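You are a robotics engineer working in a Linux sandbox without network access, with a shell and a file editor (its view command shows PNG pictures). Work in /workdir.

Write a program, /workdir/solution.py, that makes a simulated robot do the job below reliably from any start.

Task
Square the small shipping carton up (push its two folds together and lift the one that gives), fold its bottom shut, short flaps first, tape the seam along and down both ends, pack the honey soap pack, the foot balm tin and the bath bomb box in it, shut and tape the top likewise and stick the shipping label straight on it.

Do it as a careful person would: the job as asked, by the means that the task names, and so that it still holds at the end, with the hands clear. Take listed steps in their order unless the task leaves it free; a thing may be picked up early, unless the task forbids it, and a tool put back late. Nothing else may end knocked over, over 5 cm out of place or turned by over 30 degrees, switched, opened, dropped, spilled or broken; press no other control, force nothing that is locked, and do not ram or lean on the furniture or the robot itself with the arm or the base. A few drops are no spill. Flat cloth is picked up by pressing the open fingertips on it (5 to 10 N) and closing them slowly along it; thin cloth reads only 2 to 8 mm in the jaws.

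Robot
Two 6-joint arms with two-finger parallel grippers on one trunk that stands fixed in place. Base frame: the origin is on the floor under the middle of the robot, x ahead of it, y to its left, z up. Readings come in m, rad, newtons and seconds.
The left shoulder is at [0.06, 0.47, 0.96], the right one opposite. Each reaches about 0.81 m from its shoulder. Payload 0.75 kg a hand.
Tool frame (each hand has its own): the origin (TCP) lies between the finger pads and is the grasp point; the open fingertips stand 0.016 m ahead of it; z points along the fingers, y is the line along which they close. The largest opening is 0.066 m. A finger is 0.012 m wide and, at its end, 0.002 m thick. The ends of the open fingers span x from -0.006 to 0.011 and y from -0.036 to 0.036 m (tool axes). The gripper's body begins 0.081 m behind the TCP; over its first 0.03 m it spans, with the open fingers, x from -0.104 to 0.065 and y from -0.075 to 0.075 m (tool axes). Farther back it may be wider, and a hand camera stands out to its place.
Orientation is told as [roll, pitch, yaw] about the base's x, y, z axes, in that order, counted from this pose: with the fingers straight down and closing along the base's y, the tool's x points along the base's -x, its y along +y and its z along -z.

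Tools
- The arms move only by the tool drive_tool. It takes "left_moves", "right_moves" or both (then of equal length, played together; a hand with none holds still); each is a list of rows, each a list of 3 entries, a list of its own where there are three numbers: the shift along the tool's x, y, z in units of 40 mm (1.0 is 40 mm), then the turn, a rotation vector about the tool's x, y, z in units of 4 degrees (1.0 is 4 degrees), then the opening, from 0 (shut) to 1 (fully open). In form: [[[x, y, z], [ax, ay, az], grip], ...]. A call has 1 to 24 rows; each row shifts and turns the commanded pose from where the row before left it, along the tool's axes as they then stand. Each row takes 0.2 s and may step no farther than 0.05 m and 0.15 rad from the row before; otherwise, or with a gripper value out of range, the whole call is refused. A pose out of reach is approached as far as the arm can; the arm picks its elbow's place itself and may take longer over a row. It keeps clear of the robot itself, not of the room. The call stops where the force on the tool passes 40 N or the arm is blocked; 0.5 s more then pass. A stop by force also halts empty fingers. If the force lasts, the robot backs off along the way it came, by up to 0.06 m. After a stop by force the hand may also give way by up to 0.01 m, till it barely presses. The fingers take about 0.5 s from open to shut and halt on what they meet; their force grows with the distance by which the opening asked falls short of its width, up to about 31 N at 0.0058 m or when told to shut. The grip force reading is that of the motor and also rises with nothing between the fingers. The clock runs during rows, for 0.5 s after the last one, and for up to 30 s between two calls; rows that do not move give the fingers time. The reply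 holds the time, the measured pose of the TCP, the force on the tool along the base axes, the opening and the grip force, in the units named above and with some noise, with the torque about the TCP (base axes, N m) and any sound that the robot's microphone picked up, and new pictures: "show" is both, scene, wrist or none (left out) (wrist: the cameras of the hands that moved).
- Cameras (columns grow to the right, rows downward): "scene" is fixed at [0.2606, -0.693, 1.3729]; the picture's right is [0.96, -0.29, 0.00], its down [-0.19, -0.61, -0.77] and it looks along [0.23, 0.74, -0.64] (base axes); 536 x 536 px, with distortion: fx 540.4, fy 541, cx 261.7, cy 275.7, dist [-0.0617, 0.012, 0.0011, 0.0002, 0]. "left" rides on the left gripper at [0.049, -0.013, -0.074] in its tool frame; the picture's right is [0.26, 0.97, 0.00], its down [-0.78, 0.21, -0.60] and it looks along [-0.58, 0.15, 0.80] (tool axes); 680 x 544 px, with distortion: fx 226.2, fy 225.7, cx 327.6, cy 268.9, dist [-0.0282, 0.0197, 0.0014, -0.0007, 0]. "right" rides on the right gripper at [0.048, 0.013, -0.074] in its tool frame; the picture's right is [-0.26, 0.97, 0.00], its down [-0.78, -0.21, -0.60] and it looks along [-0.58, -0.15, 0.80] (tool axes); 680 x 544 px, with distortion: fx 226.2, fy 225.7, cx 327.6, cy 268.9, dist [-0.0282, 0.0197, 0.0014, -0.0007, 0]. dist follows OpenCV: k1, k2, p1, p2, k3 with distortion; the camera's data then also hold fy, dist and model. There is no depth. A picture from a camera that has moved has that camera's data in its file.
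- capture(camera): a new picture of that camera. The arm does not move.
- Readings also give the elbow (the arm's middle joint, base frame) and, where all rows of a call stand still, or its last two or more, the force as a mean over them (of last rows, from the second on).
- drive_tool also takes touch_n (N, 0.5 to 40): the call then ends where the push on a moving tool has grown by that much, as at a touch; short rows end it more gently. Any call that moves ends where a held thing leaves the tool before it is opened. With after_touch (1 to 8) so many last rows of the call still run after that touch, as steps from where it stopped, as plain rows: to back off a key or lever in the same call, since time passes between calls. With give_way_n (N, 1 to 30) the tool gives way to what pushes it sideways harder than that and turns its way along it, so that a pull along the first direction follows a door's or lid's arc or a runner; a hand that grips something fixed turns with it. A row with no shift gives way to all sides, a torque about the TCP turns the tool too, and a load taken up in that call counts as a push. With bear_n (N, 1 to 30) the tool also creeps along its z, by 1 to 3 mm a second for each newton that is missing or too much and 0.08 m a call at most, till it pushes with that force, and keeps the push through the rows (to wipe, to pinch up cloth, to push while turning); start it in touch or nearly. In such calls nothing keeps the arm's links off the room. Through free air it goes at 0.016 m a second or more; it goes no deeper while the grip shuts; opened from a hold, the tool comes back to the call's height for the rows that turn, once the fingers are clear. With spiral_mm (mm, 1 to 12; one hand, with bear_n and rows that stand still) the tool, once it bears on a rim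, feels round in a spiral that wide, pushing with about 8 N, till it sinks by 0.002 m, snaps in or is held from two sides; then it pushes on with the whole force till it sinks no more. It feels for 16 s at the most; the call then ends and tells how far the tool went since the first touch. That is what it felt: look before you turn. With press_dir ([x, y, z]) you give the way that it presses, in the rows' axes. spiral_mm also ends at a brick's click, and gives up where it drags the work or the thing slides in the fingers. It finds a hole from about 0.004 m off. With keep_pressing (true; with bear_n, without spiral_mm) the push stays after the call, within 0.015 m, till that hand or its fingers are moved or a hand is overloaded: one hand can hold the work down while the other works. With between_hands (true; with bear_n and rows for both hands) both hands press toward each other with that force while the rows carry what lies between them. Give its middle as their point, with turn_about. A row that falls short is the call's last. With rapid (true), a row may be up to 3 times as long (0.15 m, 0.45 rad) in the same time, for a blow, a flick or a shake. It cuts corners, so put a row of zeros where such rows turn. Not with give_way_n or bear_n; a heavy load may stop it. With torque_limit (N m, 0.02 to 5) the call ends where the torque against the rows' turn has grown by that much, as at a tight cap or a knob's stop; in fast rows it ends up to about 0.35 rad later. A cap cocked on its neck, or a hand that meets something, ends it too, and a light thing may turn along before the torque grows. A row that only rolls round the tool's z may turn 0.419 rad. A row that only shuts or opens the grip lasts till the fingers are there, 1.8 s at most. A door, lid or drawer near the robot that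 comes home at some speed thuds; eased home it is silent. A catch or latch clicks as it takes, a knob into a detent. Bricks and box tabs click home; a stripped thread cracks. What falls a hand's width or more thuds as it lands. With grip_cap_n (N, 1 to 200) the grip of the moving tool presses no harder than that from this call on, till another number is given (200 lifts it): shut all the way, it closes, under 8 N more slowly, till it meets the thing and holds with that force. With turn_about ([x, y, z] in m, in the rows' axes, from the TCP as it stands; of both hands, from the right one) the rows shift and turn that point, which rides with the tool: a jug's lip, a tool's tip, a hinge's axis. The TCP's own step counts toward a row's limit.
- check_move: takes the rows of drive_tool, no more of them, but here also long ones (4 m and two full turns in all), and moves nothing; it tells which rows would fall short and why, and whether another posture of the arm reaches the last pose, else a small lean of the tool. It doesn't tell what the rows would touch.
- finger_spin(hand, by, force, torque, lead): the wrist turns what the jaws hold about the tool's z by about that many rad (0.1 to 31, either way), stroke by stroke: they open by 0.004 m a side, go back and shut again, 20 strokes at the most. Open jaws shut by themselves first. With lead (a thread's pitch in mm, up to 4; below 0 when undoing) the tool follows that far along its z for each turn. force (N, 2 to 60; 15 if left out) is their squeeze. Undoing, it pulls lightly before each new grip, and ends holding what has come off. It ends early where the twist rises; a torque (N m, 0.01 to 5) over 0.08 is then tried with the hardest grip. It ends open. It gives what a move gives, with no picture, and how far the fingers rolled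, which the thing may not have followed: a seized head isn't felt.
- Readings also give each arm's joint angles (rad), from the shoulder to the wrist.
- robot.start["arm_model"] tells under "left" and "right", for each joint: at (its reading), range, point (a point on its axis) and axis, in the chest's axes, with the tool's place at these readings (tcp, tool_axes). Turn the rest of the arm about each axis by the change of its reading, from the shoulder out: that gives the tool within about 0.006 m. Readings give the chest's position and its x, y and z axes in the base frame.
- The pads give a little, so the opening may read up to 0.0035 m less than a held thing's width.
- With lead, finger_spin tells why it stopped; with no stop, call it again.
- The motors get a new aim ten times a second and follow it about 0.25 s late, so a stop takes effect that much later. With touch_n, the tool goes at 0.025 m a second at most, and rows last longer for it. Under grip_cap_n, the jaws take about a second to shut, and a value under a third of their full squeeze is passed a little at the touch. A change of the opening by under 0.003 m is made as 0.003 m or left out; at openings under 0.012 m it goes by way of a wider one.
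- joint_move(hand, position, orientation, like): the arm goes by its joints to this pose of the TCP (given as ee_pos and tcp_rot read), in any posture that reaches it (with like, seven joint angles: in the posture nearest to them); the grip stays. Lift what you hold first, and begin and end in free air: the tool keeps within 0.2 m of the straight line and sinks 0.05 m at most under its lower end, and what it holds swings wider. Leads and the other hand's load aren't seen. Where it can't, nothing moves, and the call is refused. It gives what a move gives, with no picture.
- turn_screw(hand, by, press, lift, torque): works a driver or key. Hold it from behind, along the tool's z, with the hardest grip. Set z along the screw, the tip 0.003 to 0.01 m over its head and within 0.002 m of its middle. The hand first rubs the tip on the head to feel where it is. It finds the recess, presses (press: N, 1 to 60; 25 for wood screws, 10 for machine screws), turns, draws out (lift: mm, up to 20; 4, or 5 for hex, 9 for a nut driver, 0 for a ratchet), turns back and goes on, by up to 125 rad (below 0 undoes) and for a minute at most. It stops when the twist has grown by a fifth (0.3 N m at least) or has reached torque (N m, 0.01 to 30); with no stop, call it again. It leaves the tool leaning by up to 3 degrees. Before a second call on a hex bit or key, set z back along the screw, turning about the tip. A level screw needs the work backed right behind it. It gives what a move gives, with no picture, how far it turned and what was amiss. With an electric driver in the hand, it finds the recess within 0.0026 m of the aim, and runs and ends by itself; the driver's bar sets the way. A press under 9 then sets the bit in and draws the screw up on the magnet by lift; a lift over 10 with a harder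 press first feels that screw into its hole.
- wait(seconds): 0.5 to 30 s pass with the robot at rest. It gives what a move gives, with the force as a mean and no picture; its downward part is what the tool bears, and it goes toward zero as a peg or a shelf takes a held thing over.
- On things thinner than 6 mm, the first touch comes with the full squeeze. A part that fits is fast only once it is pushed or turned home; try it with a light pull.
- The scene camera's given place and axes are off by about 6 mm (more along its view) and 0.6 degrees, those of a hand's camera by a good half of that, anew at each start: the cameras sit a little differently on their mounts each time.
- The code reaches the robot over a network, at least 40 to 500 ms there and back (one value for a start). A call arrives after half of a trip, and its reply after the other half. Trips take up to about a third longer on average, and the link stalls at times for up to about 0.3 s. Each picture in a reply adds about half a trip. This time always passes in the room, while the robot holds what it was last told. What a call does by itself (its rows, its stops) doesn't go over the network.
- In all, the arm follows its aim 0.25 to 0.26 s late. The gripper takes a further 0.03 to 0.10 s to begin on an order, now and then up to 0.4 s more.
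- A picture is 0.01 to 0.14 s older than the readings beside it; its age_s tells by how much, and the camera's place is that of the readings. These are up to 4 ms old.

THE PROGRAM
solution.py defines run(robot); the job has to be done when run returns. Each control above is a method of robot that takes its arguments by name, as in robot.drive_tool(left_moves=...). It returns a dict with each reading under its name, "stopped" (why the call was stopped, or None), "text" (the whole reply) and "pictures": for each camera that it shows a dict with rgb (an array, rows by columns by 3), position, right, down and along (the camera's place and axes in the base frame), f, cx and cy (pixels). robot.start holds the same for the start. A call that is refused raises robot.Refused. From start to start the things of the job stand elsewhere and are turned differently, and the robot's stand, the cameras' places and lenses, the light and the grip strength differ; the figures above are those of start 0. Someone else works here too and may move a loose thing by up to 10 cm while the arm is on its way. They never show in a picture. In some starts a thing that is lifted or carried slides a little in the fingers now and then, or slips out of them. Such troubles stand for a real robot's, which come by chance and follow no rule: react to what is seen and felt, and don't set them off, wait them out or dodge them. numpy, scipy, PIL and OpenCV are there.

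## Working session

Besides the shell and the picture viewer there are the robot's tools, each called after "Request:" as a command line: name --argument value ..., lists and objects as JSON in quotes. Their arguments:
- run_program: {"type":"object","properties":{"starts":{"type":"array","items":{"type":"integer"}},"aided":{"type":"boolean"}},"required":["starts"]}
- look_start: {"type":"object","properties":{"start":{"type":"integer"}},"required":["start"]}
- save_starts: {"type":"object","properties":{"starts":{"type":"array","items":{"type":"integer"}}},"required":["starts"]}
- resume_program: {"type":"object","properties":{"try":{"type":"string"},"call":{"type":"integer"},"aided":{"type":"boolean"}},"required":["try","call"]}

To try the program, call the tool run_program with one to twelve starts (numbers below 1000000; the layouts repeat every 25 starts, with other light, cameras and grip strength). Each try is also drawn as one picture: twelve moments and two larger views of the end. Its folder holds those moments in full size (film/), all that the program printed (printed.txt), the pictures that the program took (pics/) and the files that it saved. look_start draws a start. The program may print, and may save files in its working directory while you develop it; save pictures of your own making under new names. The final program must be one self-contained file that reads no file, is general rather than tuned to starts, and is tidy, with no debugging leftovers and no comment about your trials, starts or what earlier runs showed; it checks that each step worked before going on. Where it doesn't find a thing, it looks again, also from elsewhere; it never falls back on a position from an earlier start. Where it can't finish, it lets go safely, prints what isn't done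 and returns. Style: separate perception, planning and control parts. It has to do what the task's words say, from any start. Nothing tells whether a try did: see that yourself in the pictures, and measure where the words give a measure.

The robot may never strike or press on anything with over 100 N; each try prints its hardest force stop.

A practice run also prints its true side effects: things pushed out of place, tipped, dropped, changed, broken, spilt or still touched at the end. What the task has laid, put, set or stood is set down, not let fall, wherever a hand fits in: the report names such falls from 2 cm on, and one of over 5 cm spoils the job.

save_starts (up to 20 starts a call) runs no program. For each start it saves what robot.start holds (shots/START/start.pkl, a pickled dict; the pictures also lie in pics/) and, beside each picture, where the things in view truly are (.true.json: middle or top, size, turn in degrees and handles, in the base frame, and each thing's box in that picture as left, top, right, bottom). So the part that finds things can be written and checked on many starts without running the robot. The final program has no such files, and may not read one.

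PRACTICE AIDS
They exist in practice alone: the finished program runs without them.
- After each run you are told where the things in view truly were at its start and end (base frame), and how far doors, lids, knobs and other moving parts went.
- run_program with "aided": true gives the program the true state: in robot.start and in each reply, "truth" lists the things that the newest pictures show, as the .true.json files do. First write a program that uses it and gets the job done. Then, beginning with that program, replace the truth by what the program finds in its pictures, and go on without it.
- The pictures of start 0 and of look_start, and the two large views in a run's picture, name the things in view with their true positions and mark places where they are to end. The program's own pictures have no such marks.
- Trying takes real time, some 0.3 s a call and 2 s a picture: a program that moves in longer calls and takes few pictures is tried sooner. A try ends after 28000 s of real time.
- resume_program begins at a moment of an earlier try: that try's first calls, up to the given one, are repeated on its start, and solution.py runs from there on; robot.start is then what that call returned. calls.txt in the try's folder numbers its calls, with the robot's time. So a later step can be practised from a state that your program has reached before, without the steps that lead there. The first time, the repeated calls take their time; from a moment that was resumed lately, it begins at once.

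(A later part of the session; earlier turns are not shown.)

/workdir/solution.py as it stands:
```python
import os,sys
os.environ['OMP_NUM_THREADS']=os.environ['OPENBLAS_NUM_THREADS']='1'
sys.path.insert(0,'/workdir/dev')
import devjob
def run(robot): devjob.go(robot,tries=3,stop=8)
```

```bash
cd /workdir && grep -n "GUN_HANG\|ROLLER_IN_HAND\|NOMINAL\|nominal" src/*.py && wc -l src/*.py && cat dev/build.py
```

```text
src/d_ways.py:12:GUN_HANG = 51.2 * DEG
src/d_ways.py:15:ROLLER_IN_HAND = np.array([0.164, 0.032, 0.119])
src/d_ways.py:315:    nose = np.array([np.sin(GUN_HANG), 0, np.cos(GUN_HANG)])
src/d_ways.py:316:    return GUN_FROM_AHEAD.at(ROLLER_IN_HAND, np.stack([nose, -Y, cross(nose, -Y)], 1))
   171 src/a_geo.py
   287 src/b_things.py
   511 src/c_see.py
   459 src/d_plan.py
   377 src/d_ways.py
   231 src/e_ctl.py
   298 src/f_work.py
   424 src/g_job.py
  2758 total
"""src/*.py -> one file"""
import glob,re,sys
parts=[re.sub(r'^from [a-g]_\w+ import \*\n+','',open(f).read()) for f in sorted(glob.glob('/workdir/src/[a-g]_*.py'))]
head=open('/workdir/src/head.txt').read()
open(sys.argv[1] if sys.argv[1:] else '/workdir/solution.py','w').write(head+'\n\n'.join(parts))
```

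```bash
cd /workdir && grep -n "def gun_in_view" -A48 src/c_see.py && cat dev/dry.py | head -150
```

```text
387:def gun_in_view(gun, hand, views):
388-    """The gun in the tool axes of the hand that holds it, as the pictures show it to have swung between the jaws."""
389-    hanging = Thing(gun.name, gun.colours, gun.blocks())
390-    hanging.step_axes = hand.R
391-    guesses = [hanging.at(hand.p, hand.R @ about_y(a * DEG)) for a in range(-28, 29, 7)]
392-    found = max((refine([guess], [IN_JAWS], views, (14, 10, 7, 5, 3))[0] for guess in guesses),
393-                key=lambda one: agreement(one, views))
394-    if agreement(found, views) < 0.25:
395-        raise Failed("the tape gun does not hang from the hand as it should")
396-    return gun.carried(ORIGIN, found).carried(hand, ORIGIN)
397-
398-
399-def shows_inside(carton, good, views):
400-    """Whether a hand's camera sees the colours of one of the goods within the carton."""
401-    return any((view.mask(*good.colours) & view.shadow_of(carton.inside()[None])).sum() > 80
402-               for view in views if view.camera in HANDS and view.position[2] > carton.top)
403-
404-
405-def warmth(view, points):
406-    """How far red outweighs blue at these points."""
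407-    columns, rows = np.clip(np.round(view.project(points)), 0, np.array(view.dark.shape[::-1]) - 1).astype(int).T
408-    return view.hue[rows, columns].sum(1) / 100
409-
410-
411-def bare_share(carton, points, normal, views):
412-    """The share of these points on a face of the carton that are seen, but nowhere seen warmer than the card beside them."""
413-    seen, taped = np.zeros((2, len(points)), bool)
414-    for view in views:
415-        pixels, rays = view.project(points), view.position - points
416-        others = np.concatenate([space for name, space in view.known.items() if name != carton.name])
417-        open_to_view = (view.inside(pixels) & (rays @ view.R[:, 2] < 0) & (rays @ normal > 0.3 * np.linalg.norm(rays, axis=1))
418-                        & ~hidden_by(others, view.position, points) & (sample(view.dark, pixels[None])[0] < 0.5))
419-        beside = np.maximum(*(warmth(view, points + aside * carton.across) for aside in (0.045, -0.045)))
420-        seen |= open_to_view
421-        taped |= open_to_view & (warmth(view, points) > np.maximum(beside, 0.3) + 0.2)
422-    return (seen & ~taped).mean()
423-
424-
425-def untaped(carton, views):
426-    """The greatest share that is seen to be bare, of the seam's two lips and of the tape's place on each end wall."""
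427-    seam, end = carton.R[:, 0], LENGTH / 2 + CARD
428-    top = [seam_point(carton, along, across) for along in np.linspace(-0.1, 0.1, 21) for across in (-0.006, 0.006)]
429-    walls = [([seam_point(carton, side * end, 0, -down) for down in np.linspace(0.012, 0.032, 6)], side * seam) for side in (1, -1)]
430-    return max(bare_share(carton, np.array(points), normal, views) for points, normal in [(top, Z)] + walls)
431-
432-
433-def seen_on_table(views, cells, colour):
434-    """For each view and each place of the table's plane, whether it is seen in that colour."""
435-    seen = []
"""kinematic dry run of the whole job with belief as perception"""
import sys; sys.path.insert(0,'/workdir/dev')
from mock import *
from worlds import world
import f_work,g_job,traceback
from g_job import *
def f(c): return f'({c.middle[0]*100:.0f},{c.middle[1]*100:.0f}'+(f',{c.azimuth:.0f})' if c.name=='carton' else ')')
class Dry(Job):
    def look(s,*c): s.control.robot.pics+=len(c); return []
    def survey(s):
        s.rest(*HANDS); s.world=world(s.layout); s.plan=Planner(s.world); s.choose_stations()
    def check_grip(s,*a): pass
    def ready(s,name,planning):
        k=super().ready(name,planning)
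        if k.room<0.004: s.log.append(f'<{sys._getframe(1).f_code.co_name} {k.room*1e3:.0f}>')
        return k
    def learn(s,w,e): s.log.append(f'!!{e}!!'); print(s.layout,'trouble',w,e)
    def move_good(s,name,p): r=super().move_good(name,p); s.log.append(name[:2]+f(r)); return r
    def drag(s,k): super().drag(k); s.log.append('drag'+f(k.places[-1]))
    def lug(s,k): super().lug(k); s.log.append(('two' if k.partner else 'lug')+f(k.places[-1]))
    def clamp(s,k): super().clamp(k); s.log.append('clamp'+f(k.places[-1]))
f_work.locate=lambda g,v:g[0]; f_work.confirm=lambda t,v:t; g_job.gun_in_view=lambda g,h,v:hung(); g_job.untaped=lambda c,v:0; g_job.confirm=f_work.confirm; g_job.shows_inside=lambda *a:True
import os
def hung():
    a,p={'low':(41.5,(0.139,0.028,0.146)),'high':(62,(0.176,0.017,0.096))}[os.environ.get('HANG','low')]; n=np.array([np.sin(a*DEG),0,np.cos(a*DEG)])
    return GUN_FROM_AHEAD.at(np.array(p),np.stack([n,-Y,cross(n,-Y)],1))
def one(n):
    m=Mock(n); j=Dry(m); m.control=j.control; j.layout=n; j.log=[]; t0=time.time()
    try:
        for words,step in j.steps():
            t1=time.time(); assert j.attempt(words,step),'gave up'; j.log.append('|'+(f'{time.time()-t1:.0f}s' if time.time()-t1>15 else ''))
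        res='OK'
    except Exception as e:
        res=f'FAIL {words}: {e} '+'<'.join(f'{x.name}:{x.lineno}' for x in traceback.extract_tb(e.__traceback__)[:0:-1])+' carton'+f(j.carton)
    pickle.dump((j.world,j.arrangement,j.folding_station,j.packing_station),open(f'/tmp/w{n}.pkl','wb'))
    print(n,res,f'cpu {time.time()-t0:.0f} sim {m.t:.0f}','S'+f(j.folding_station),'P'+f(j.packing_station),'' if 'Q' in sys.argv else ' '.join(j.log),flush=True)
if __name__=='__main__':
    import multiprocessing as mp
    mp.Pool(int(os.environ.get('POOL',2))).map(one,[int(a) for a in sys.argv[1:] if a.isdigit()] or range(25),1)
```

```bash
cd /workdir && cat src/d_ways.py && cat src/g_job.py
```

```text
from c_see import *

# ======================================================================
# Planning: the ways of the hands for each piece of work
#
# A way is a list of poses that begins in free air. Where a piece of work
# can be done in several ways, they come in the order of preference.
# ======================================================================

PINCH_OPENING = 0.036
FRICTION_RADIUS = 0.15
GUN_HANG = 51.2 * DEG
GUN_GRIP = np.array([-0.195, 0.032, -0.007])
GUN_END = np.array([-0.258, 0.032, 0.0])
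ROLLER_IN_HAND = np.array([0.164, 0.032, 0.119])
ROLLER_RADIUS = 0.012
GUN_HANDLE = 0.02
TURNING_AXIS = -0.028
LABEL_ASIDE = 0.032
LABEL_DROOP = 13 * DEG
LABEL_HANG = 33
CREASE_FORCE = (6.0, 6.0, 4.5, 4.5)


def ramp(value, *points):
    """Piecewise linear through (value, result) points."""
    return np.interp(value, *zip(*points))


def steps(first, last, size):
    return np.linspace(first, last, 1 + max(1, int(np.ceil(abs(last - first) / size))))


def carry(thing, goal, lift, flip=np.zeros(3)):
    """A thing's places as it is lifted, turned by flip about its own axes, and set down at the goal."""
    yaw = azimuth_of((goal.R @ (thing.R @ turn(flip)).T)[:, 0]) * DEG
    shift = goal.middle - thing.middle
    size = max(np.linalg.norm(shift) / 0.06, abs(yaw) / 0.3, np.linalg.norm(flip) / 0.3, 1)
    aloft = [thing.centred(thing.middle + f * shift, about_z(f * yaw) @ thing.R @ turn(f * flip)) for f in steps(0, 1, 1 / size)]
    return [thing] + [place.resting(TABLE + lift) for place in aloft[:-1] + [goal]] + [goal]


def holding(grip, places):
    """The poses of a hand that keeps its grip on a thing through its places."""
    return [grip.carried(places[0], place) for place in places]


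def bracing(pose, way):
    """The poses of a hand that stays where it is and takes up the level pushes of the other hand's way."""
    return [pose.but(push=pose.push - other.push * (1, 1, 0)) for other in way]


def watch_ways(hand, point, nearest):
    """Where a hand's camera has a point in the part of its picture that the fingers leave free."""
    toward = azimuth_of(point - SHOULDER[hand])
    for distance, elevation, swerve in itertools.product(nearest + np.array([0, 0.08, 0.16]), (58, 45, 72, 30), (0, 25, -25)):
        yield [Pose(point, aim(toward + SIDE[hand] * swerve, elevation), OPEN).back(distance)]


def twins(good):
    """The good with its axes turned in each way that leaves its shape as it is."""
    return [good.at(good.p, good.R @ about_z(a * DEG)) for a in range(0, 360, good.symmetry or 30)]


def grip_on(good, tilt):
    """A grip across the top of one of the goods, along its y, with the wrist tilted toward its x."""
    R = good.R @ axes(-np.sin(tilt * DEG) * X - np.cos(tilt * DEG) * Z, X)
    return tip_at(good.p + (good.shape[..., 2].max() - 0.015) * good.R[:, 2], R, np.ptp(good.shape[..., 1]) + 0.004)


def transfer_way(grip, places):
    """Come from above, take a thing through its places, and leave upward."""
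    way = holding(grip, places)
    return [grip.but(0.06 * Z, OPEN), grip.but(width=OPEN)] + way[1:] + [way[-2].but(0.02 * Z)]


def slots(carton, good, arrangement):
    """Places for one of the goods in the carton, out of the short flaps' sweep, and the grips that fit in there.

    The hand leans toward the carton's middle, both across and along the seam.
    """
    end, side = arrangement
    for along, across in {SOAP.name: ((-0.03, -0.027), (-0.03, 0.027)), TIN.name: ((0.03, -0.033 * side),),
                          BOMB.name: ((0.028, 0.033 * side),)}[good.name]:
        R = carton.R @ about_y((-8 if end * along > 0 else 4) * DEG) @ about_z(-np.sign(across) * 90 * DEG)
        goal = good.centred(carton.middle + carton.R @ (end * along, across, 0), R).resting(TABLE + 2 * CARD + 0.006)
        yield goal, grip_on(goal, 20)


def drag_ways(places, pin):
    """Slide the flat carton under the shut fingertips, pressed on a point that is counted from its middle."""
    points = [np.append((place.middle + place.R @ pin)[:2], TABLE + 2 * CARD + 0.002) for place in places]
    for yaw in (0, 90, -90, 180):
        way = [tip_at(point, aim(yaw, 90), 0.0) for point in points]
        yield [way[0].but(0.05 * Z)] + way + [way[-1].but(0.05 * Z)]


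def trailing_places(carton, pin, yaw):
    """The flat carton's places as it swings round behind a point that is dragged sideways."""
    pivot = carton.middle - carton.R @ pin * FRICTION_RADIUS ** 2 / (pin @ pin)
    return [carton.carried(Pose(pivot, np.eye(3)), Pose(pivot, about_z(a * DEG))) for a in steps(0, yaw, 6)]


def stop_pose(carton, elevation):
    """The left fingertips on the table, against the lying carton's near fold."""
    c, s = np.cos(elevation * DEG), np.sin(elevation * DEG)
    point = carton.p - (LENGTH / 2 + CARD * np.sin(carton.fold * DEG) + 0.011 * s) * carton.R[:, 0]
    return tip_at(np.append(point[:2], TABLE + 0.006 * c), aim(carton.azimuth, elevation), OPEN, -4 * Z)


def stop_way(carton):
    stop = stop_pose(carton, 70 if carton.fold < 45 else 45).but(push=(0, 0, 0))
    outside = stop.but(-0.005 * carton.R[:, 0])
    return [outside.but(0.035 * Z), outside, stop.but(-0.002 * Z)]


def stop_leaving_way(carton):
    """The stop at the upright near wall, and its way out from under that wall before it leans over."""
    stop, seam = stop_pose(carton.bent(0, 90), 45), carton.R[:, 0]
    return [stop, stop.but(-0.015 * seam + 0.03 * Z, push=(0, 0, 0)), stop.but(-0.12 * seam + 0.16 * Z, push=(0, 0, 0))]


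def far_fold(carton, fold):
    """Where the far and the left wall of the lying carton meet when it is opened to an angle."""
    return carton.p + carton.R @ (LENGTH / 2 * X + WIDTH * heading(fold))


def opening_way(carton, most=0.0):
    """Push the far fold toward the near one and lift it, so that the creases give and it stays a little open.

    The fingertips' leading corners meet the fold between its two layers, where the push has most leverage.
    """
    seam, R = carton.R[:, 0], aim(carton.azimuth + 180, 58)

    def pose(fold, force):
        return tip_at(far_fold(carton, fold) + 0.0035 * seam - 0.004 * Z, R, OPEN, -force * seam)

    outside, leaving = pose(2, 0).but(0.012 * seam), pose(22, 0).but(0.025 * seam)
    return ([outside.but(0.035 * Z), outside.but(-0.001 * Z), outside, pose(2, 2)]
            + [pose(a, most * ramp(a, (20, 1), (60, 0.62))) for a in (2, 5, 10, 20, 30, 45, 60)]
            + [pose(45, 7), pose(30, 4), pose(24, 2), leaving])


def straddle_pose(carton, fold, push=(0, 0)):
    """The right hand astride the far fold, one finger on the far wall and one on the left wall."""
    seam = carton.R[:, 0]
    place = far_fold(carton, fold) - ramp(fold, (70, 0.03), (92, 0.022), (135, 0.002)) * seam + 0.007 * Z
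    return Pose(place, aim(carton.azimuth + 180, 70, 90), OPEN, -push[0] * seam - push[1] * Z)


def bending_ways(carton):
    """The three parts of opening the carton wide: half way, to square, and beyond so that it comes back square."""
    seam, start = carton.R[:, 0], min(carton.fold, 85)
    beside = straddle_pose(carton, start).but(0.02 * seam + 0.003 * Z)
    half = [beside.but(0.04 * Z), beside] + [straddle_pose(carton, a, (4, 0)) for a in steps(start, max(start, 50), 10)]
    square = [straddle_pose(carton, a, (5, ramp(a, (80, 0), (92, 10)))) for a in steps(max(start, 50), 92, 10)]
    beyond = [straddle_pose(carton, a, (ramp(a, (92, 5), (105, 1), (135, 4)), ramp(a, (100, 20), (115, 8), (137, 13))))
              for a in steps(92, 137, 8)]
    back = [straddle_pose(carton, a).but(0.004 * Z) for a in (135, 120, 105)]
    return half, square, beyond + back + [back[-1].but(0.05 * Z)]


def pinch_ways(carton, side, places=(0.0,), tilts=(0, 20, -20, 35, -35)):
    """Onto a flap's free edge, at a place along its hinge."""
    hinge, along, _ = carton.hinge(side)
    outward, _ = carton.flap_axes(side, carton.flap(side))
    for tilt, place, facing in itertools.product(np.array(tilts) * DEG, places, (1, -1)):
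        R = axes(np.sin(tilt) * along - np.cos(tilt) * outward, facing * along)
        grip = Pose(hinge + 0.06 * outward + place * along, R, PINCH_OPENING)
        yield [grip.but(0.04 * outward - 0.025 * np.sin(tilt) * along), grip]


def lugging_way(pinch, places):
    """Pinch a flap and take the carton through its places by it."""
    return pinch[:1] + holding(pinch[1], places) + [pinch[0].carried(places[0], places[-1])]


def shaping_ways(shapes, side):
    """Pinch a flap and keep hold of it while the carton goes through these shapes."""
    for ways in zip(*(pinch_ways(shape, side) for shape in shapes)):
        yield ways[0][:1] + [way[1] for way in ways] + ways[-1][:1]


def corner_ways(places, hand, elevations, height, force):
    """The open fingertips astride an upright corner, so that two hands hold the shut carton along its diagonal."""
    side = SIDE[hand]
    point = side * ((LENGTH / 2 + CARD) * X - (WIDTH / 2 + CARD) * Y + OPEN / 2 * heading(125)) + height * Z

    def pose(place, elevation, facing, gap=0.0):
        ahead, tips = side * place.R @ heading(145), facing * place.R @ heading(55)
        down = np.tan(elevation * DEG) * (tips * tips[2] - Z)
        return tip_at(place.middle + place.R @ point - (gap + 0.008 * np.sin(np.arctan(np.linalg.norm(down)))) * ahead,
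                      axes(ahead + down, cross(tips, ahead + down)), OPEN, (gap == 0) * force * side * place.R @ heading(162))

    for how in itertools.product(elevations, (1, -1)):
        first, last = ([pose(place, *how, 0.04).but(0.04 * Z), pose(place, *how, 0.008)] for place in (places[0], places[-1]))
        yield first + [pose(place, *how) for place in places] + last[::-1]


def turning_places(carton, sense):
    """The carton's places as it is lifted off its open flaps, turned over about its diagonal and set down."""
    axis = Pose(carton.middle + TURNING_AXIS * Z, np.eye(3))
    places = [carton.carried(axis, Pose(np.append(axis.p[:2], TABLE + 0.18), turn(sense * a * carton.R @ heading(145))))
              for a in steps(0, np.pi, 0.3)]
    return [carton] + places + [places[-1].resting(TABLE + 0.002)]


def finger_on_flap(carton, side, angle, radius, elevation, lean, facing):
    """A fingertip just over a flap's outer face. The hand comes from outside and leans along the hinge."""
    hinge, along, out = carton.hinge(side)
    outward, face = carton.flap_axes(side, angle)
    ahead = -np.cos(elevation * DEG) * out - np.sin(elevation * DEG) * Z
    R = axes(np.cos(lean * DEG) * ahead - np.sin(lean * DEG) * along, facing * along)
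    return tip_at(hinge + radius * outward + 0.003 * face, R), R[:, 1] * np.sign(-R[:, 1] @ out)


def creasing_push(carton, side, angle):
    """The push that folds a flap on to an angle."""
    return -ramp(angle - carton.flap(side), (0, 0), (15, CREASE_FORCE[side])) * carton.flap_axes(side, angle)[1]


def hook_way(carton, side):
    """Bend a short flap far into the carton, so that it stays level. The outer finger's pad does not slide on the card
    and so keeps the carton square. The hand leans to the right, for which its tips keep to the left."""
    facing, way = 1 if side == NEAR else -1, []
    for a in steps(min(carton.flap(side), 80) - 12, 162, 15):
        pose, inward = finger_on_flap(carton, side, a, ramp(a, (30, 0.062), (90, 0.052), (162, 0.049)),
                                      ramp(a, (0, 70), (45, 75), (90, 85), (135, 88), (160, 98)), 32 * facing, facing)
        way.append(pose.but(0.015 * inward + 0.048 * carton.across, 0.03, creasing_push(carton, side, a)))
    return [way[0].back(0.03)] + way


def fork_pose(carton, side, place, width, *finger):
    pose, inward = finger_on_flap(carton, side, *finger)
    return pose.but(place * carton.R[:, 0] - width / 2 * inward, width)


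def fork_ways(carton, side, place):
    """Fold a long flap down with the upper finger; the lower one ends against the wall."""
    out = carton.wall(side)[2]
    for lean, facing in itertools.product((0, 20, -20, 35, -35), (1, -1)):
        way = [fork_pose(carton, side, place, ramp(a, (-30, 0.03), (20, OPEN)), a, ramp(a, (20, 0.062), (50, 0.049), (90, 0.047)),
                         ramp(a, (-45, 25), (0, 40), (20, 50)), lean, facing).but(push=creasing_push(carton, side, a))
               for a in steps(min(carton.flap(side), 60) - 15, 90, 13)]
        yield [way[0].but(0.01 * out + 0.02 * Z)] + way + [way[-1].but(-0.003 * out)]


def steady_ways(carton):
    """Hold the shut carton by its left top edge, clear of the tape."""
    out = carton.wall(LEFT)[2]
    for lean, place, facing in itertools.product((0, 20, 35, 45), (0.04, 0.0), (1, -1)):
        pose = fork_pose(carton, LEFT, place, 0.045, 90, 0.032, 48, lean, facing)
        yield [pose.but(0.02 * out + 0.04 * Z), pose.but(0.01 * out + 0.02 * Z), pose]


def hold_ways(carton):
    """Close both long flaps with one finger on each, near the end where the tape arrives last."""
    seam = carton.R[:, 0]
    for lean, facing in itertools.product((0.0, 0.15, 0.3, 0.42), (-1, 1)):
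        way = [tip_at(seam_point(carton, -0.07, 0, 0.064 * np.cos(a * DEG)),
                      axes(ramp(a, (50, lean + 0.3), (80, lean)) * seam - Z, facing * seam),
                      min(OPEN, 2 * (0.079 - 0.064 * np.sin(a * DEG)))) for a in steps(45, 90, 10)]
        yield [way[0].back(0.04)] + way


def gun_ways(gun):
    """Onto the lying gun's handle from above, and up until the gun hangs free."""
    for swerve in (0, 6, -6, 12, -12):
        grip = Pose(gun.p + gun.R @ GUN_GRIP, axes(-Z, gun.R @ heading(swerve)), 0.046)
        yield [grip.but(0.07 * Z), grip, grip.but(0.26 * Z)]


def on_handle_end(gun, ahead, tilt, facing):
    """The jaws on the end of the gun's handle, where it can swing right through between them."""
    fingers = np.sin(tilt * DEG) * unit(ahead * (1, 1, 0)) - np.cos(tilt * DEG) * Z
    return Pose(gun.p + gun.R @ GUN_END, axes(fingers, facing * cross(gun.R[:, 1], fingers)), 0.046)


def salvaging_ways(gun, facing):
    """Onto the end of the fallen gun's handle, and up, or up and over its nose, until the gun dangles."""
    nose = unit(gun.R[:, 0] * (1, 1, 0))
    for tilt, ahead in itertools.product((0, 20, -20, 35, -35, -48), (0.0, 0.12, 0.24)):
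        grip, upright = (on_handle_end(gun, nose, a, facing) for a in (tilt, 0))
        grip = grip.but((TABLE + 0.023 - grip.p[2]) * Z)
        yield [grip.back(0.07), grip, upright.but(0.29 * Z + ahead * nose)]


def tugging_ways(gun, hand, goal):
    """Onto the end of the gun's handle however it lies, and a little way toward a goal, so that it comes to lie flat and free."""
    end = gun.p + gun.R @ GUN_END
    pull = 0.12 * unit((goal - gun.middle) * (1, 1, 0))
    for elevation, swerve, facing in itertools.product((90, 70, 55, 40), (0, 40, -40, 180), (1, -1)):
        fingers = aim(azimuth_of(end - SHOULDER[hand]) + swerve, elevation)[:, 2]
        grip = Pose(end, axes(fingers, facing * gun.R[:, 0]), 0.056)
        grip = grip.but(max(0.0, TABLE + 0.003 - finger_blocks(grip)[..., 2].min()) * Z)
< truncated lines 296-496 >
...troke = self.ready("carton", self.plan.long_flaps)
            with self.changing(*(self.carton.folded(sides, AJAR) for sides in ([RIGHT, LEFT], RIGHT, LEFT))):
                self.fork(stroke.partner.partner, stroke.partner, stroke)
        raise Failed("the long flaps do not stay down")

    def fork(self, pinch, first, second):
        """Fold one long flap and then the other, and keep both down for a while."""
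        if pinch:
            self.pinch(pinch)
        self.crease(first.hand, first.way[1:], braced=pinch is not None)
        self.control.press(0.006, **{first.hand: -8 * Z})
        if pinch:
            self.control.grip(left=PINCH_OPENING)
            self.control.follow(left=pinch.way[0])
        self.busy.add(first.hand)
        self.begin(second)
        self.crease(second.hand, second.way[1:])
        self.control.press(0.006, **{second.hand: -6 * Z})
        self.control.wait(4)
        self.busy.clear()
        self.control.follow(step=0.01, **{one.hand: one.way[-1].back(0.08).but(push=(0, 0, 0)) for one in (first, second)})

    def lift_gun(self, stroke, in_hand, load):
        arm, (_, grip, high) = self.arm["right"], stroke.way
        self.grasp(stroke, GUN_HANDLE)
        self.held["right"], self.way_back["right"] = in_hand, self.plan.fetching(self.gun_home)
        arm.load = GUN_HALF_LIFTED
        self.control.follow(step=0.01, right=grip.but(0.08 * Z, 0.0))
        arm.load = load
        self.control.follow(step=0.012, right=high.but(width=0.0))
        self.check_grip("right", GUN_HANDLE)

    def tug_gun(self):
        stroke = self.ready(GUN.name, lambda gun: self.plan.tugging(gun, self.gun_home))
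        gun, (_, grip, pulled, _) = self.world.things[GUN.name], stroke.way
        self.follow(stroke, 1, step=0.01)
        self.control.grip(**{stroke.hand: 0.0})
        self.control.follow(step=0.008, **{stroke.hand: pulled.but(width=0.0)})
        self.follow(stroke, 2, hold=4)
        self.follow(stroke, 3)
        self.find(*gun.carried(grip, pulled).lies())

    def salvage_gun(self):
        """Take the fallen gun up by the end of its handle, and lay it in its place with the right side up."""
        gun = self.world.things[GUN.name]
        downs = {facing: self.plan.laying_down(self.gun_home, facing) for facing in (1, -1)}
        facing, down = max(downs.items(), key=lambda one: min(one[1].room, self.plan.salvaging(gun, one[0]).room))
        if gun.leaning or self.plan.salvaging(gun, facing).room <= LAST_RESORT:
            return self.tug_gun()
        self.make_way(down)
        self.lift_gun(self.ready(GUN.name, lambda gun: self.plan.salvaging(gun, facing)), dangling_gun(facing), GUN_DANGLING)
        self.begin(down)
        self.control.follow(step=0.012, right=down.way[1].but(width=0.0))
        self.arm["right"].load = GUN_HALF_LIFTED
        self.control.follow(step=0.008, right=[pose.but(width=0.0) for pose in down.way[2:-1]])
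        self.let_go("right", down.way[-1].width)
        self.control.follow(right=down.way[-1])
        self.find(*self.gun_home.lies())

    def fetch_gun(self):
        for _ in range(6):
            gun = self.world.things[GUN.name]
            if gun.upright and self.plan.fetching(gun).room > LAST_RESORT:
                stroke = self.ready(GUN.name, self.plan.fetching)
                self.gun_home = self.gun_home or self.world.things[GUN.name]
                return self.lift_gun(stroke, self.plan.gun, GUN_LIFTED)
            self.gun_home = self.gun_home or gun
            self.salvage_gun()
        raise Failed("the tape gun cannot be taken up")

    def stow_gun(self):
        """See to it that the gun lies where it was first taken from, also if it has slipped out of the hand."""
        for _ in range(6):
            if "right" in self.held:
                self.put_back("right")
                self.note(confirm(self.gun_home, self.look(*CAMERAS)) or self.find(*self.gun_home.lies()))
            gun = self.world.things[GUN.name]
            if gun.upright and np.linalg.norm(gun.blocks() - self.gun_home.blocks(), axis=-1).max() < 0.04:
                return
            self.fetch_gun() if gun.upright else self.salvage_gun()
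        raise Failed("the tape gun is not in its place")

    def sight_gun(self):
        """Bring the gun upright to the carton's far end, and see how it hangs in the hand."""
        for _ in range(3):
            gun, stroke = self.plan.gun, self.plan.taping(self.carton.folded(range(4), 90))
            self.make_way(stroke)
            self.begin(stroke)
            self.busy, hand = {"right"}, self.arm["right"].now
            self.held["right"] = self.plan.gun = gun_in_view(gun, hand, self.watch(gun.carried(ORIGIN, hand).p + 0.04 * Z))
            if self.plan.room_for(self.carton, self.plan.sealing) <= 0:
                raise Failed("the seam is out of reach as the tape gun hangs")
            if np.linalg.norm(self.plan.gun.p - gun.p) < 0.02:
                return
        raise Failed("the tape gun does not stay put in the hand")

    def set_roller(self, leg):
        """Bring the roller onto the card for a leg of the taping stroke; the way over which it is to roll."""
        coming, rolling = tape_ways(self.carton, self.held["right"])[leg]
        self.control.follow(step=0.012, right=coming)
        self.control.press(0.035, right=rolling[0].push)
        way = unit(rolling[0].push)
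        found = way * ((self.arm["right"].pose.p - rolling[0].p) @ way)
        return [pose.but(found) for pose in rolling]

    def roll_end(self, leg):
        """Roll the tape onto an end wall; until it has been heard to unwind far enough, go over it again and harder."""
        before = self.control.rips
        way = self.set_roller(leg)
        for harder, poses in ((1.0, way), (1.3, way[::-1] + way)):
            self.control.follow(step=0.005, right=[pose.but(push=harder * pose.push) for pose in poses])
            if self.control.rips - before >= RIPS_ON_AN_END:
                return

    def tape(self):
        """Hold the long flaps shut, and roll the tape up the far end, along the seam and down the near end."""
        self.bring(self.plan.sealing, SEALING_AZIMUTHS)
        self.fetch_gun()
        self.sight_gun()
        hold = self.ready("carton", self.plan.hold)
        self.follow(hold, slice(1, None), step=0.006)
        self.control.press(0.008, left=-16 * Z)
        self.busy = set(HANDS)
        self.outcomes = (self.carton.folded([RIGHT, LEFT], AJAR),)
        carton = self.find(self.carton.folded(range(4), 90))
        steady = self.plan.steady(carton, self.plan.taping(carton))
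        self.roll_end(0)
        top = self.set_roller(1)
        self.control.follow(step=0.007, right=top[:2])
        self.busy = {"right"}
        self.control.follow(left=hold.way[0])
        self.begin(steady)
        self.follow(steady, slice(1, None), step=0.01)
        self.control.press(0.008, left=-12 * Z)
        for pose in top[2:]:
            self.control.follow(step=0.007, right=pose)
        self.roll_end(2)
        self.control.follow(step=0.012, right=tape_ways(carton, self.held["right"])[3][0])
        self.control.follow(left=steady.way[1::-1])
        self.busy.clear()

    def finish_seam(self):
        """Put the gun away and look at the seam; where it is bare, tape it again."""
        for attempt in range(3):
            if attempt:
                self.tape()
            self.stow_gun()
            shut = self.find(*(self.carton.folded([RIGHT, LEFT], angle) for angle in (90, AJAR))).folded([RIGHT, LEFT], 90)
            if untaped(shut, self.views) < 0.35:
                self.note(shut)
                self.gun_home, self.outcomes = None, ()
                return
        raise Failed("the tape does not lie on the seam")

    def turn_over(self):
        for _ in range(3):
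            if not self.carton.shut:
                return
            self.bring(lambda carton: iter([self.plan.turning(carton)]), (-65, -50, -35, -20))
            stroke = self.ready("carton", self.plan.turning)
            with self.changing(stroke.places[-1].upended()):
                self.clamp(stroke)
        raise Failed("the carton does not turn over")

    def splay(self):
        """Bend the long flaps outward, to make room for the hand."""
        for _ in range(3):
            if max(self.carton.flap([RIGHT, LEFT])) < -25:
                return
            self.bring(lambda carton: iter([self.plan.splaying(carton)]), (-60, -45, -30, -15, 0))
            stroke = self.ready("carton", self.plan.splaying)
            with self.changing(self.carton.folded([RIGHT, LEFT], SPLAYED)):
                self.lug(stroke)
        raise Failed("the long flaps do not stay open")

    def pack_one(self, name):
        def planning(good):
            return self.plan.packing_in(good, self.carton, self.arrangement)

        def packing(carton):
            yield Stroke(self.plan.arranging(carton, self.arrangement))
            yield self.plan.packing_in(self.world.things[name], carton, self.arrangement)

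        if planning(self.world.things[name]).room <= 0 and not self.parked(self.world.things[name]):
            self.park(name)
        self.bring(packing, PACKING_AZIMUTHS, self.packing_station)
        good = self.move_good(name, planning)
        from_above = self.look(*HANDS)
        self.find_carton()
        if shows_inside(self.carton, good, from_above + self.views):
            del self.world.things[name]
        else:
            self.find(*good.resting().lies())

    def pack(self):
        self.splay()
        self.arrangement = self.arrangement or self.plan.arrangement(self.packing_station)
        for name in 2 * GOODS_NAMES:
            if name in self.world.things:
                self.pack_one(name)
        if set(GOODS_NAMES) & set(self.world.things):
            raise Failed("not all goods are in the carton")

    def lay_label(self):
        self.world.take_label(self.find(self.world.things[LABEL.name]))
        self.bring(self.plan.labelling, (-45, -30, -15, 0, -60))
        peel = self.ready(LABEL.name, lambda label: self.plan.peeling(label, self.carton))
        self.control.follow(step=0.008, left=peel.way[1:3])
        self.control.grip(left=0.0)
        self.control.follow(step=0.006, left=[pose.but(width=0.0) for pose in peel.way[3:]])
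        self.held["left"] = label_in_hand(self.world.things[LABEL.name], peel.way[2])
        lay = self.plan.laying(self.carton, self.held["left"])
        self.begin(lay)
        self.control.follow(step=0.005, left=lay.way[1:-3])
        self.busy.add("left")
        self.dab(self.plan.dabbing(self.carton, DABS[:1], lay), stay=True)
        self.let_go("left", lay.way[-3].width)
        self.control.follow(step=0.005, left=lay.way[-3:])
        self.busy.clear()
        self.control.follow(right=self.arm["right"].pose.but(0.03 * Z, push=(0, 0, 0)))

    def press_label(self):
        self.rest("left")
        self.dab(self.plan.dabbing(self.carton, DABS))
        label = self.find(label_place(self.carton)).carried(label_place(self.carton), ORIGIN)
        if abs(wrap(azimuth_of(label.R[:, 0]), 180)) > 8 or np.linalg.norm(label.p) > 0.04:
            raise Failed("the label does not lie straight on the carton")

    def dab(self, stroke, stay=False):
        self.begin(stroke)
        for above, spot in zip(stroke.way[1::3], stroke.way[2::3]):
            self.control.follow(step=0.01, right=[above, spot])
            self.control.press(0.008, right=-8 * Z)
            if not stay:
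                self.control.follow(right=above)

    def free_hands(self):
        """Let go of the work, back off from it, and put back what is still held."""
        self.busy.clear()
        for hand, arm in self.arm.items():
            if hand not in self.held or arm.width < EMPTY:
                self.let_go(hand, max(arm.pose.width, min(arm.width + 0.02, OPEN)))
            with contextlib.suppress(Failed):
                self.control.follow(**{hand: arm.now.back(0.03).but(0.03 * Z, arm.pose.width)})
        for hand in list(self.held):
            self.put_back(hand)

    def recover(self):
        """After a failure, see where the carton and the things that were in the hands have got to."""
        self.control.wait(1)
        handled = [thing.centred(self.arm[hand].now.p) if self.arm[hand].width < EMPTY else thing
                   for hand, held in self.held.items() for thing in [self.world.things[held.name]]]
        self.free_hands()
        if self.plan:
            self.find_carton()
        for thing in handled:
            if thing.name in GOODS_NAMES and self.arrangement and shows_inside(self.carton, thing, self.views):
                del self.world.things[thing.name]
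            else:
                self.find(*thing.lies())

    def withdraw(self):
        self.control.wait(1)
        self.free_hands()
        self.rest(*HANDS)

    def steps(self):
        closing = [("fold the short flaps", self.fold_short_flaps), ("fold the long flaps", self.fold_long_flaps),
                   ("tape the seam", self.tape), ("put the gun back and check the seam", self.finish_seam)]
        return ([("find the things", self.survey), ("make room", self.clear_table),
                 ("square the carton up", self.square_up), ("stand it up", self.stand_up)]
                + [(words + " of the bottom", step) for words, step in closing]
                + [("turn the carton over", self.turn_over), ("pack the goods", self.pack)]
                + [(words + " of the top", step) for words, step in closing]
                + [("lay the label on the carton", self.lay_label), ("press the label on", self.press_label),
                   ("take the hands away", lambda: self.rest(*HANDS))])

    def learn(self, words, failure):
        print(f"Trouble in the step '{words}': {failure}")
        if self.plan and "robot's body" in str(failure):
            self.plan.refused += [(hand, self.arm[hand].q) for hand in HANDS if hand + " hand" in str(failure)]

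    def attempt(self, words, step):
        """Whether a step comes off, if need be after getting free of failures. A slip counts for less than the others."""
        troubles = 0.0
        while troubles < ATTEMPTS:
            try:
                if troubles:
                    self.recover()
                step()
                return True
            except Exception as failure:
                self.learn(words, failure)
                troubles += 0.4 if SLIPPED in str(failure) else 1.0
        return False


def run(robot):
    job = Job(robot)
    steps = job.steps()
    for done, (words, step) in enumerate(steps):
        if not job.attempt(words, step):
            job.attempt("let go", job.withdraw)
            print("Not done: " + "; ".join(words for words, _ in steps[done:]))
            return
    print("The carton is packed, taped and labelled.")
```

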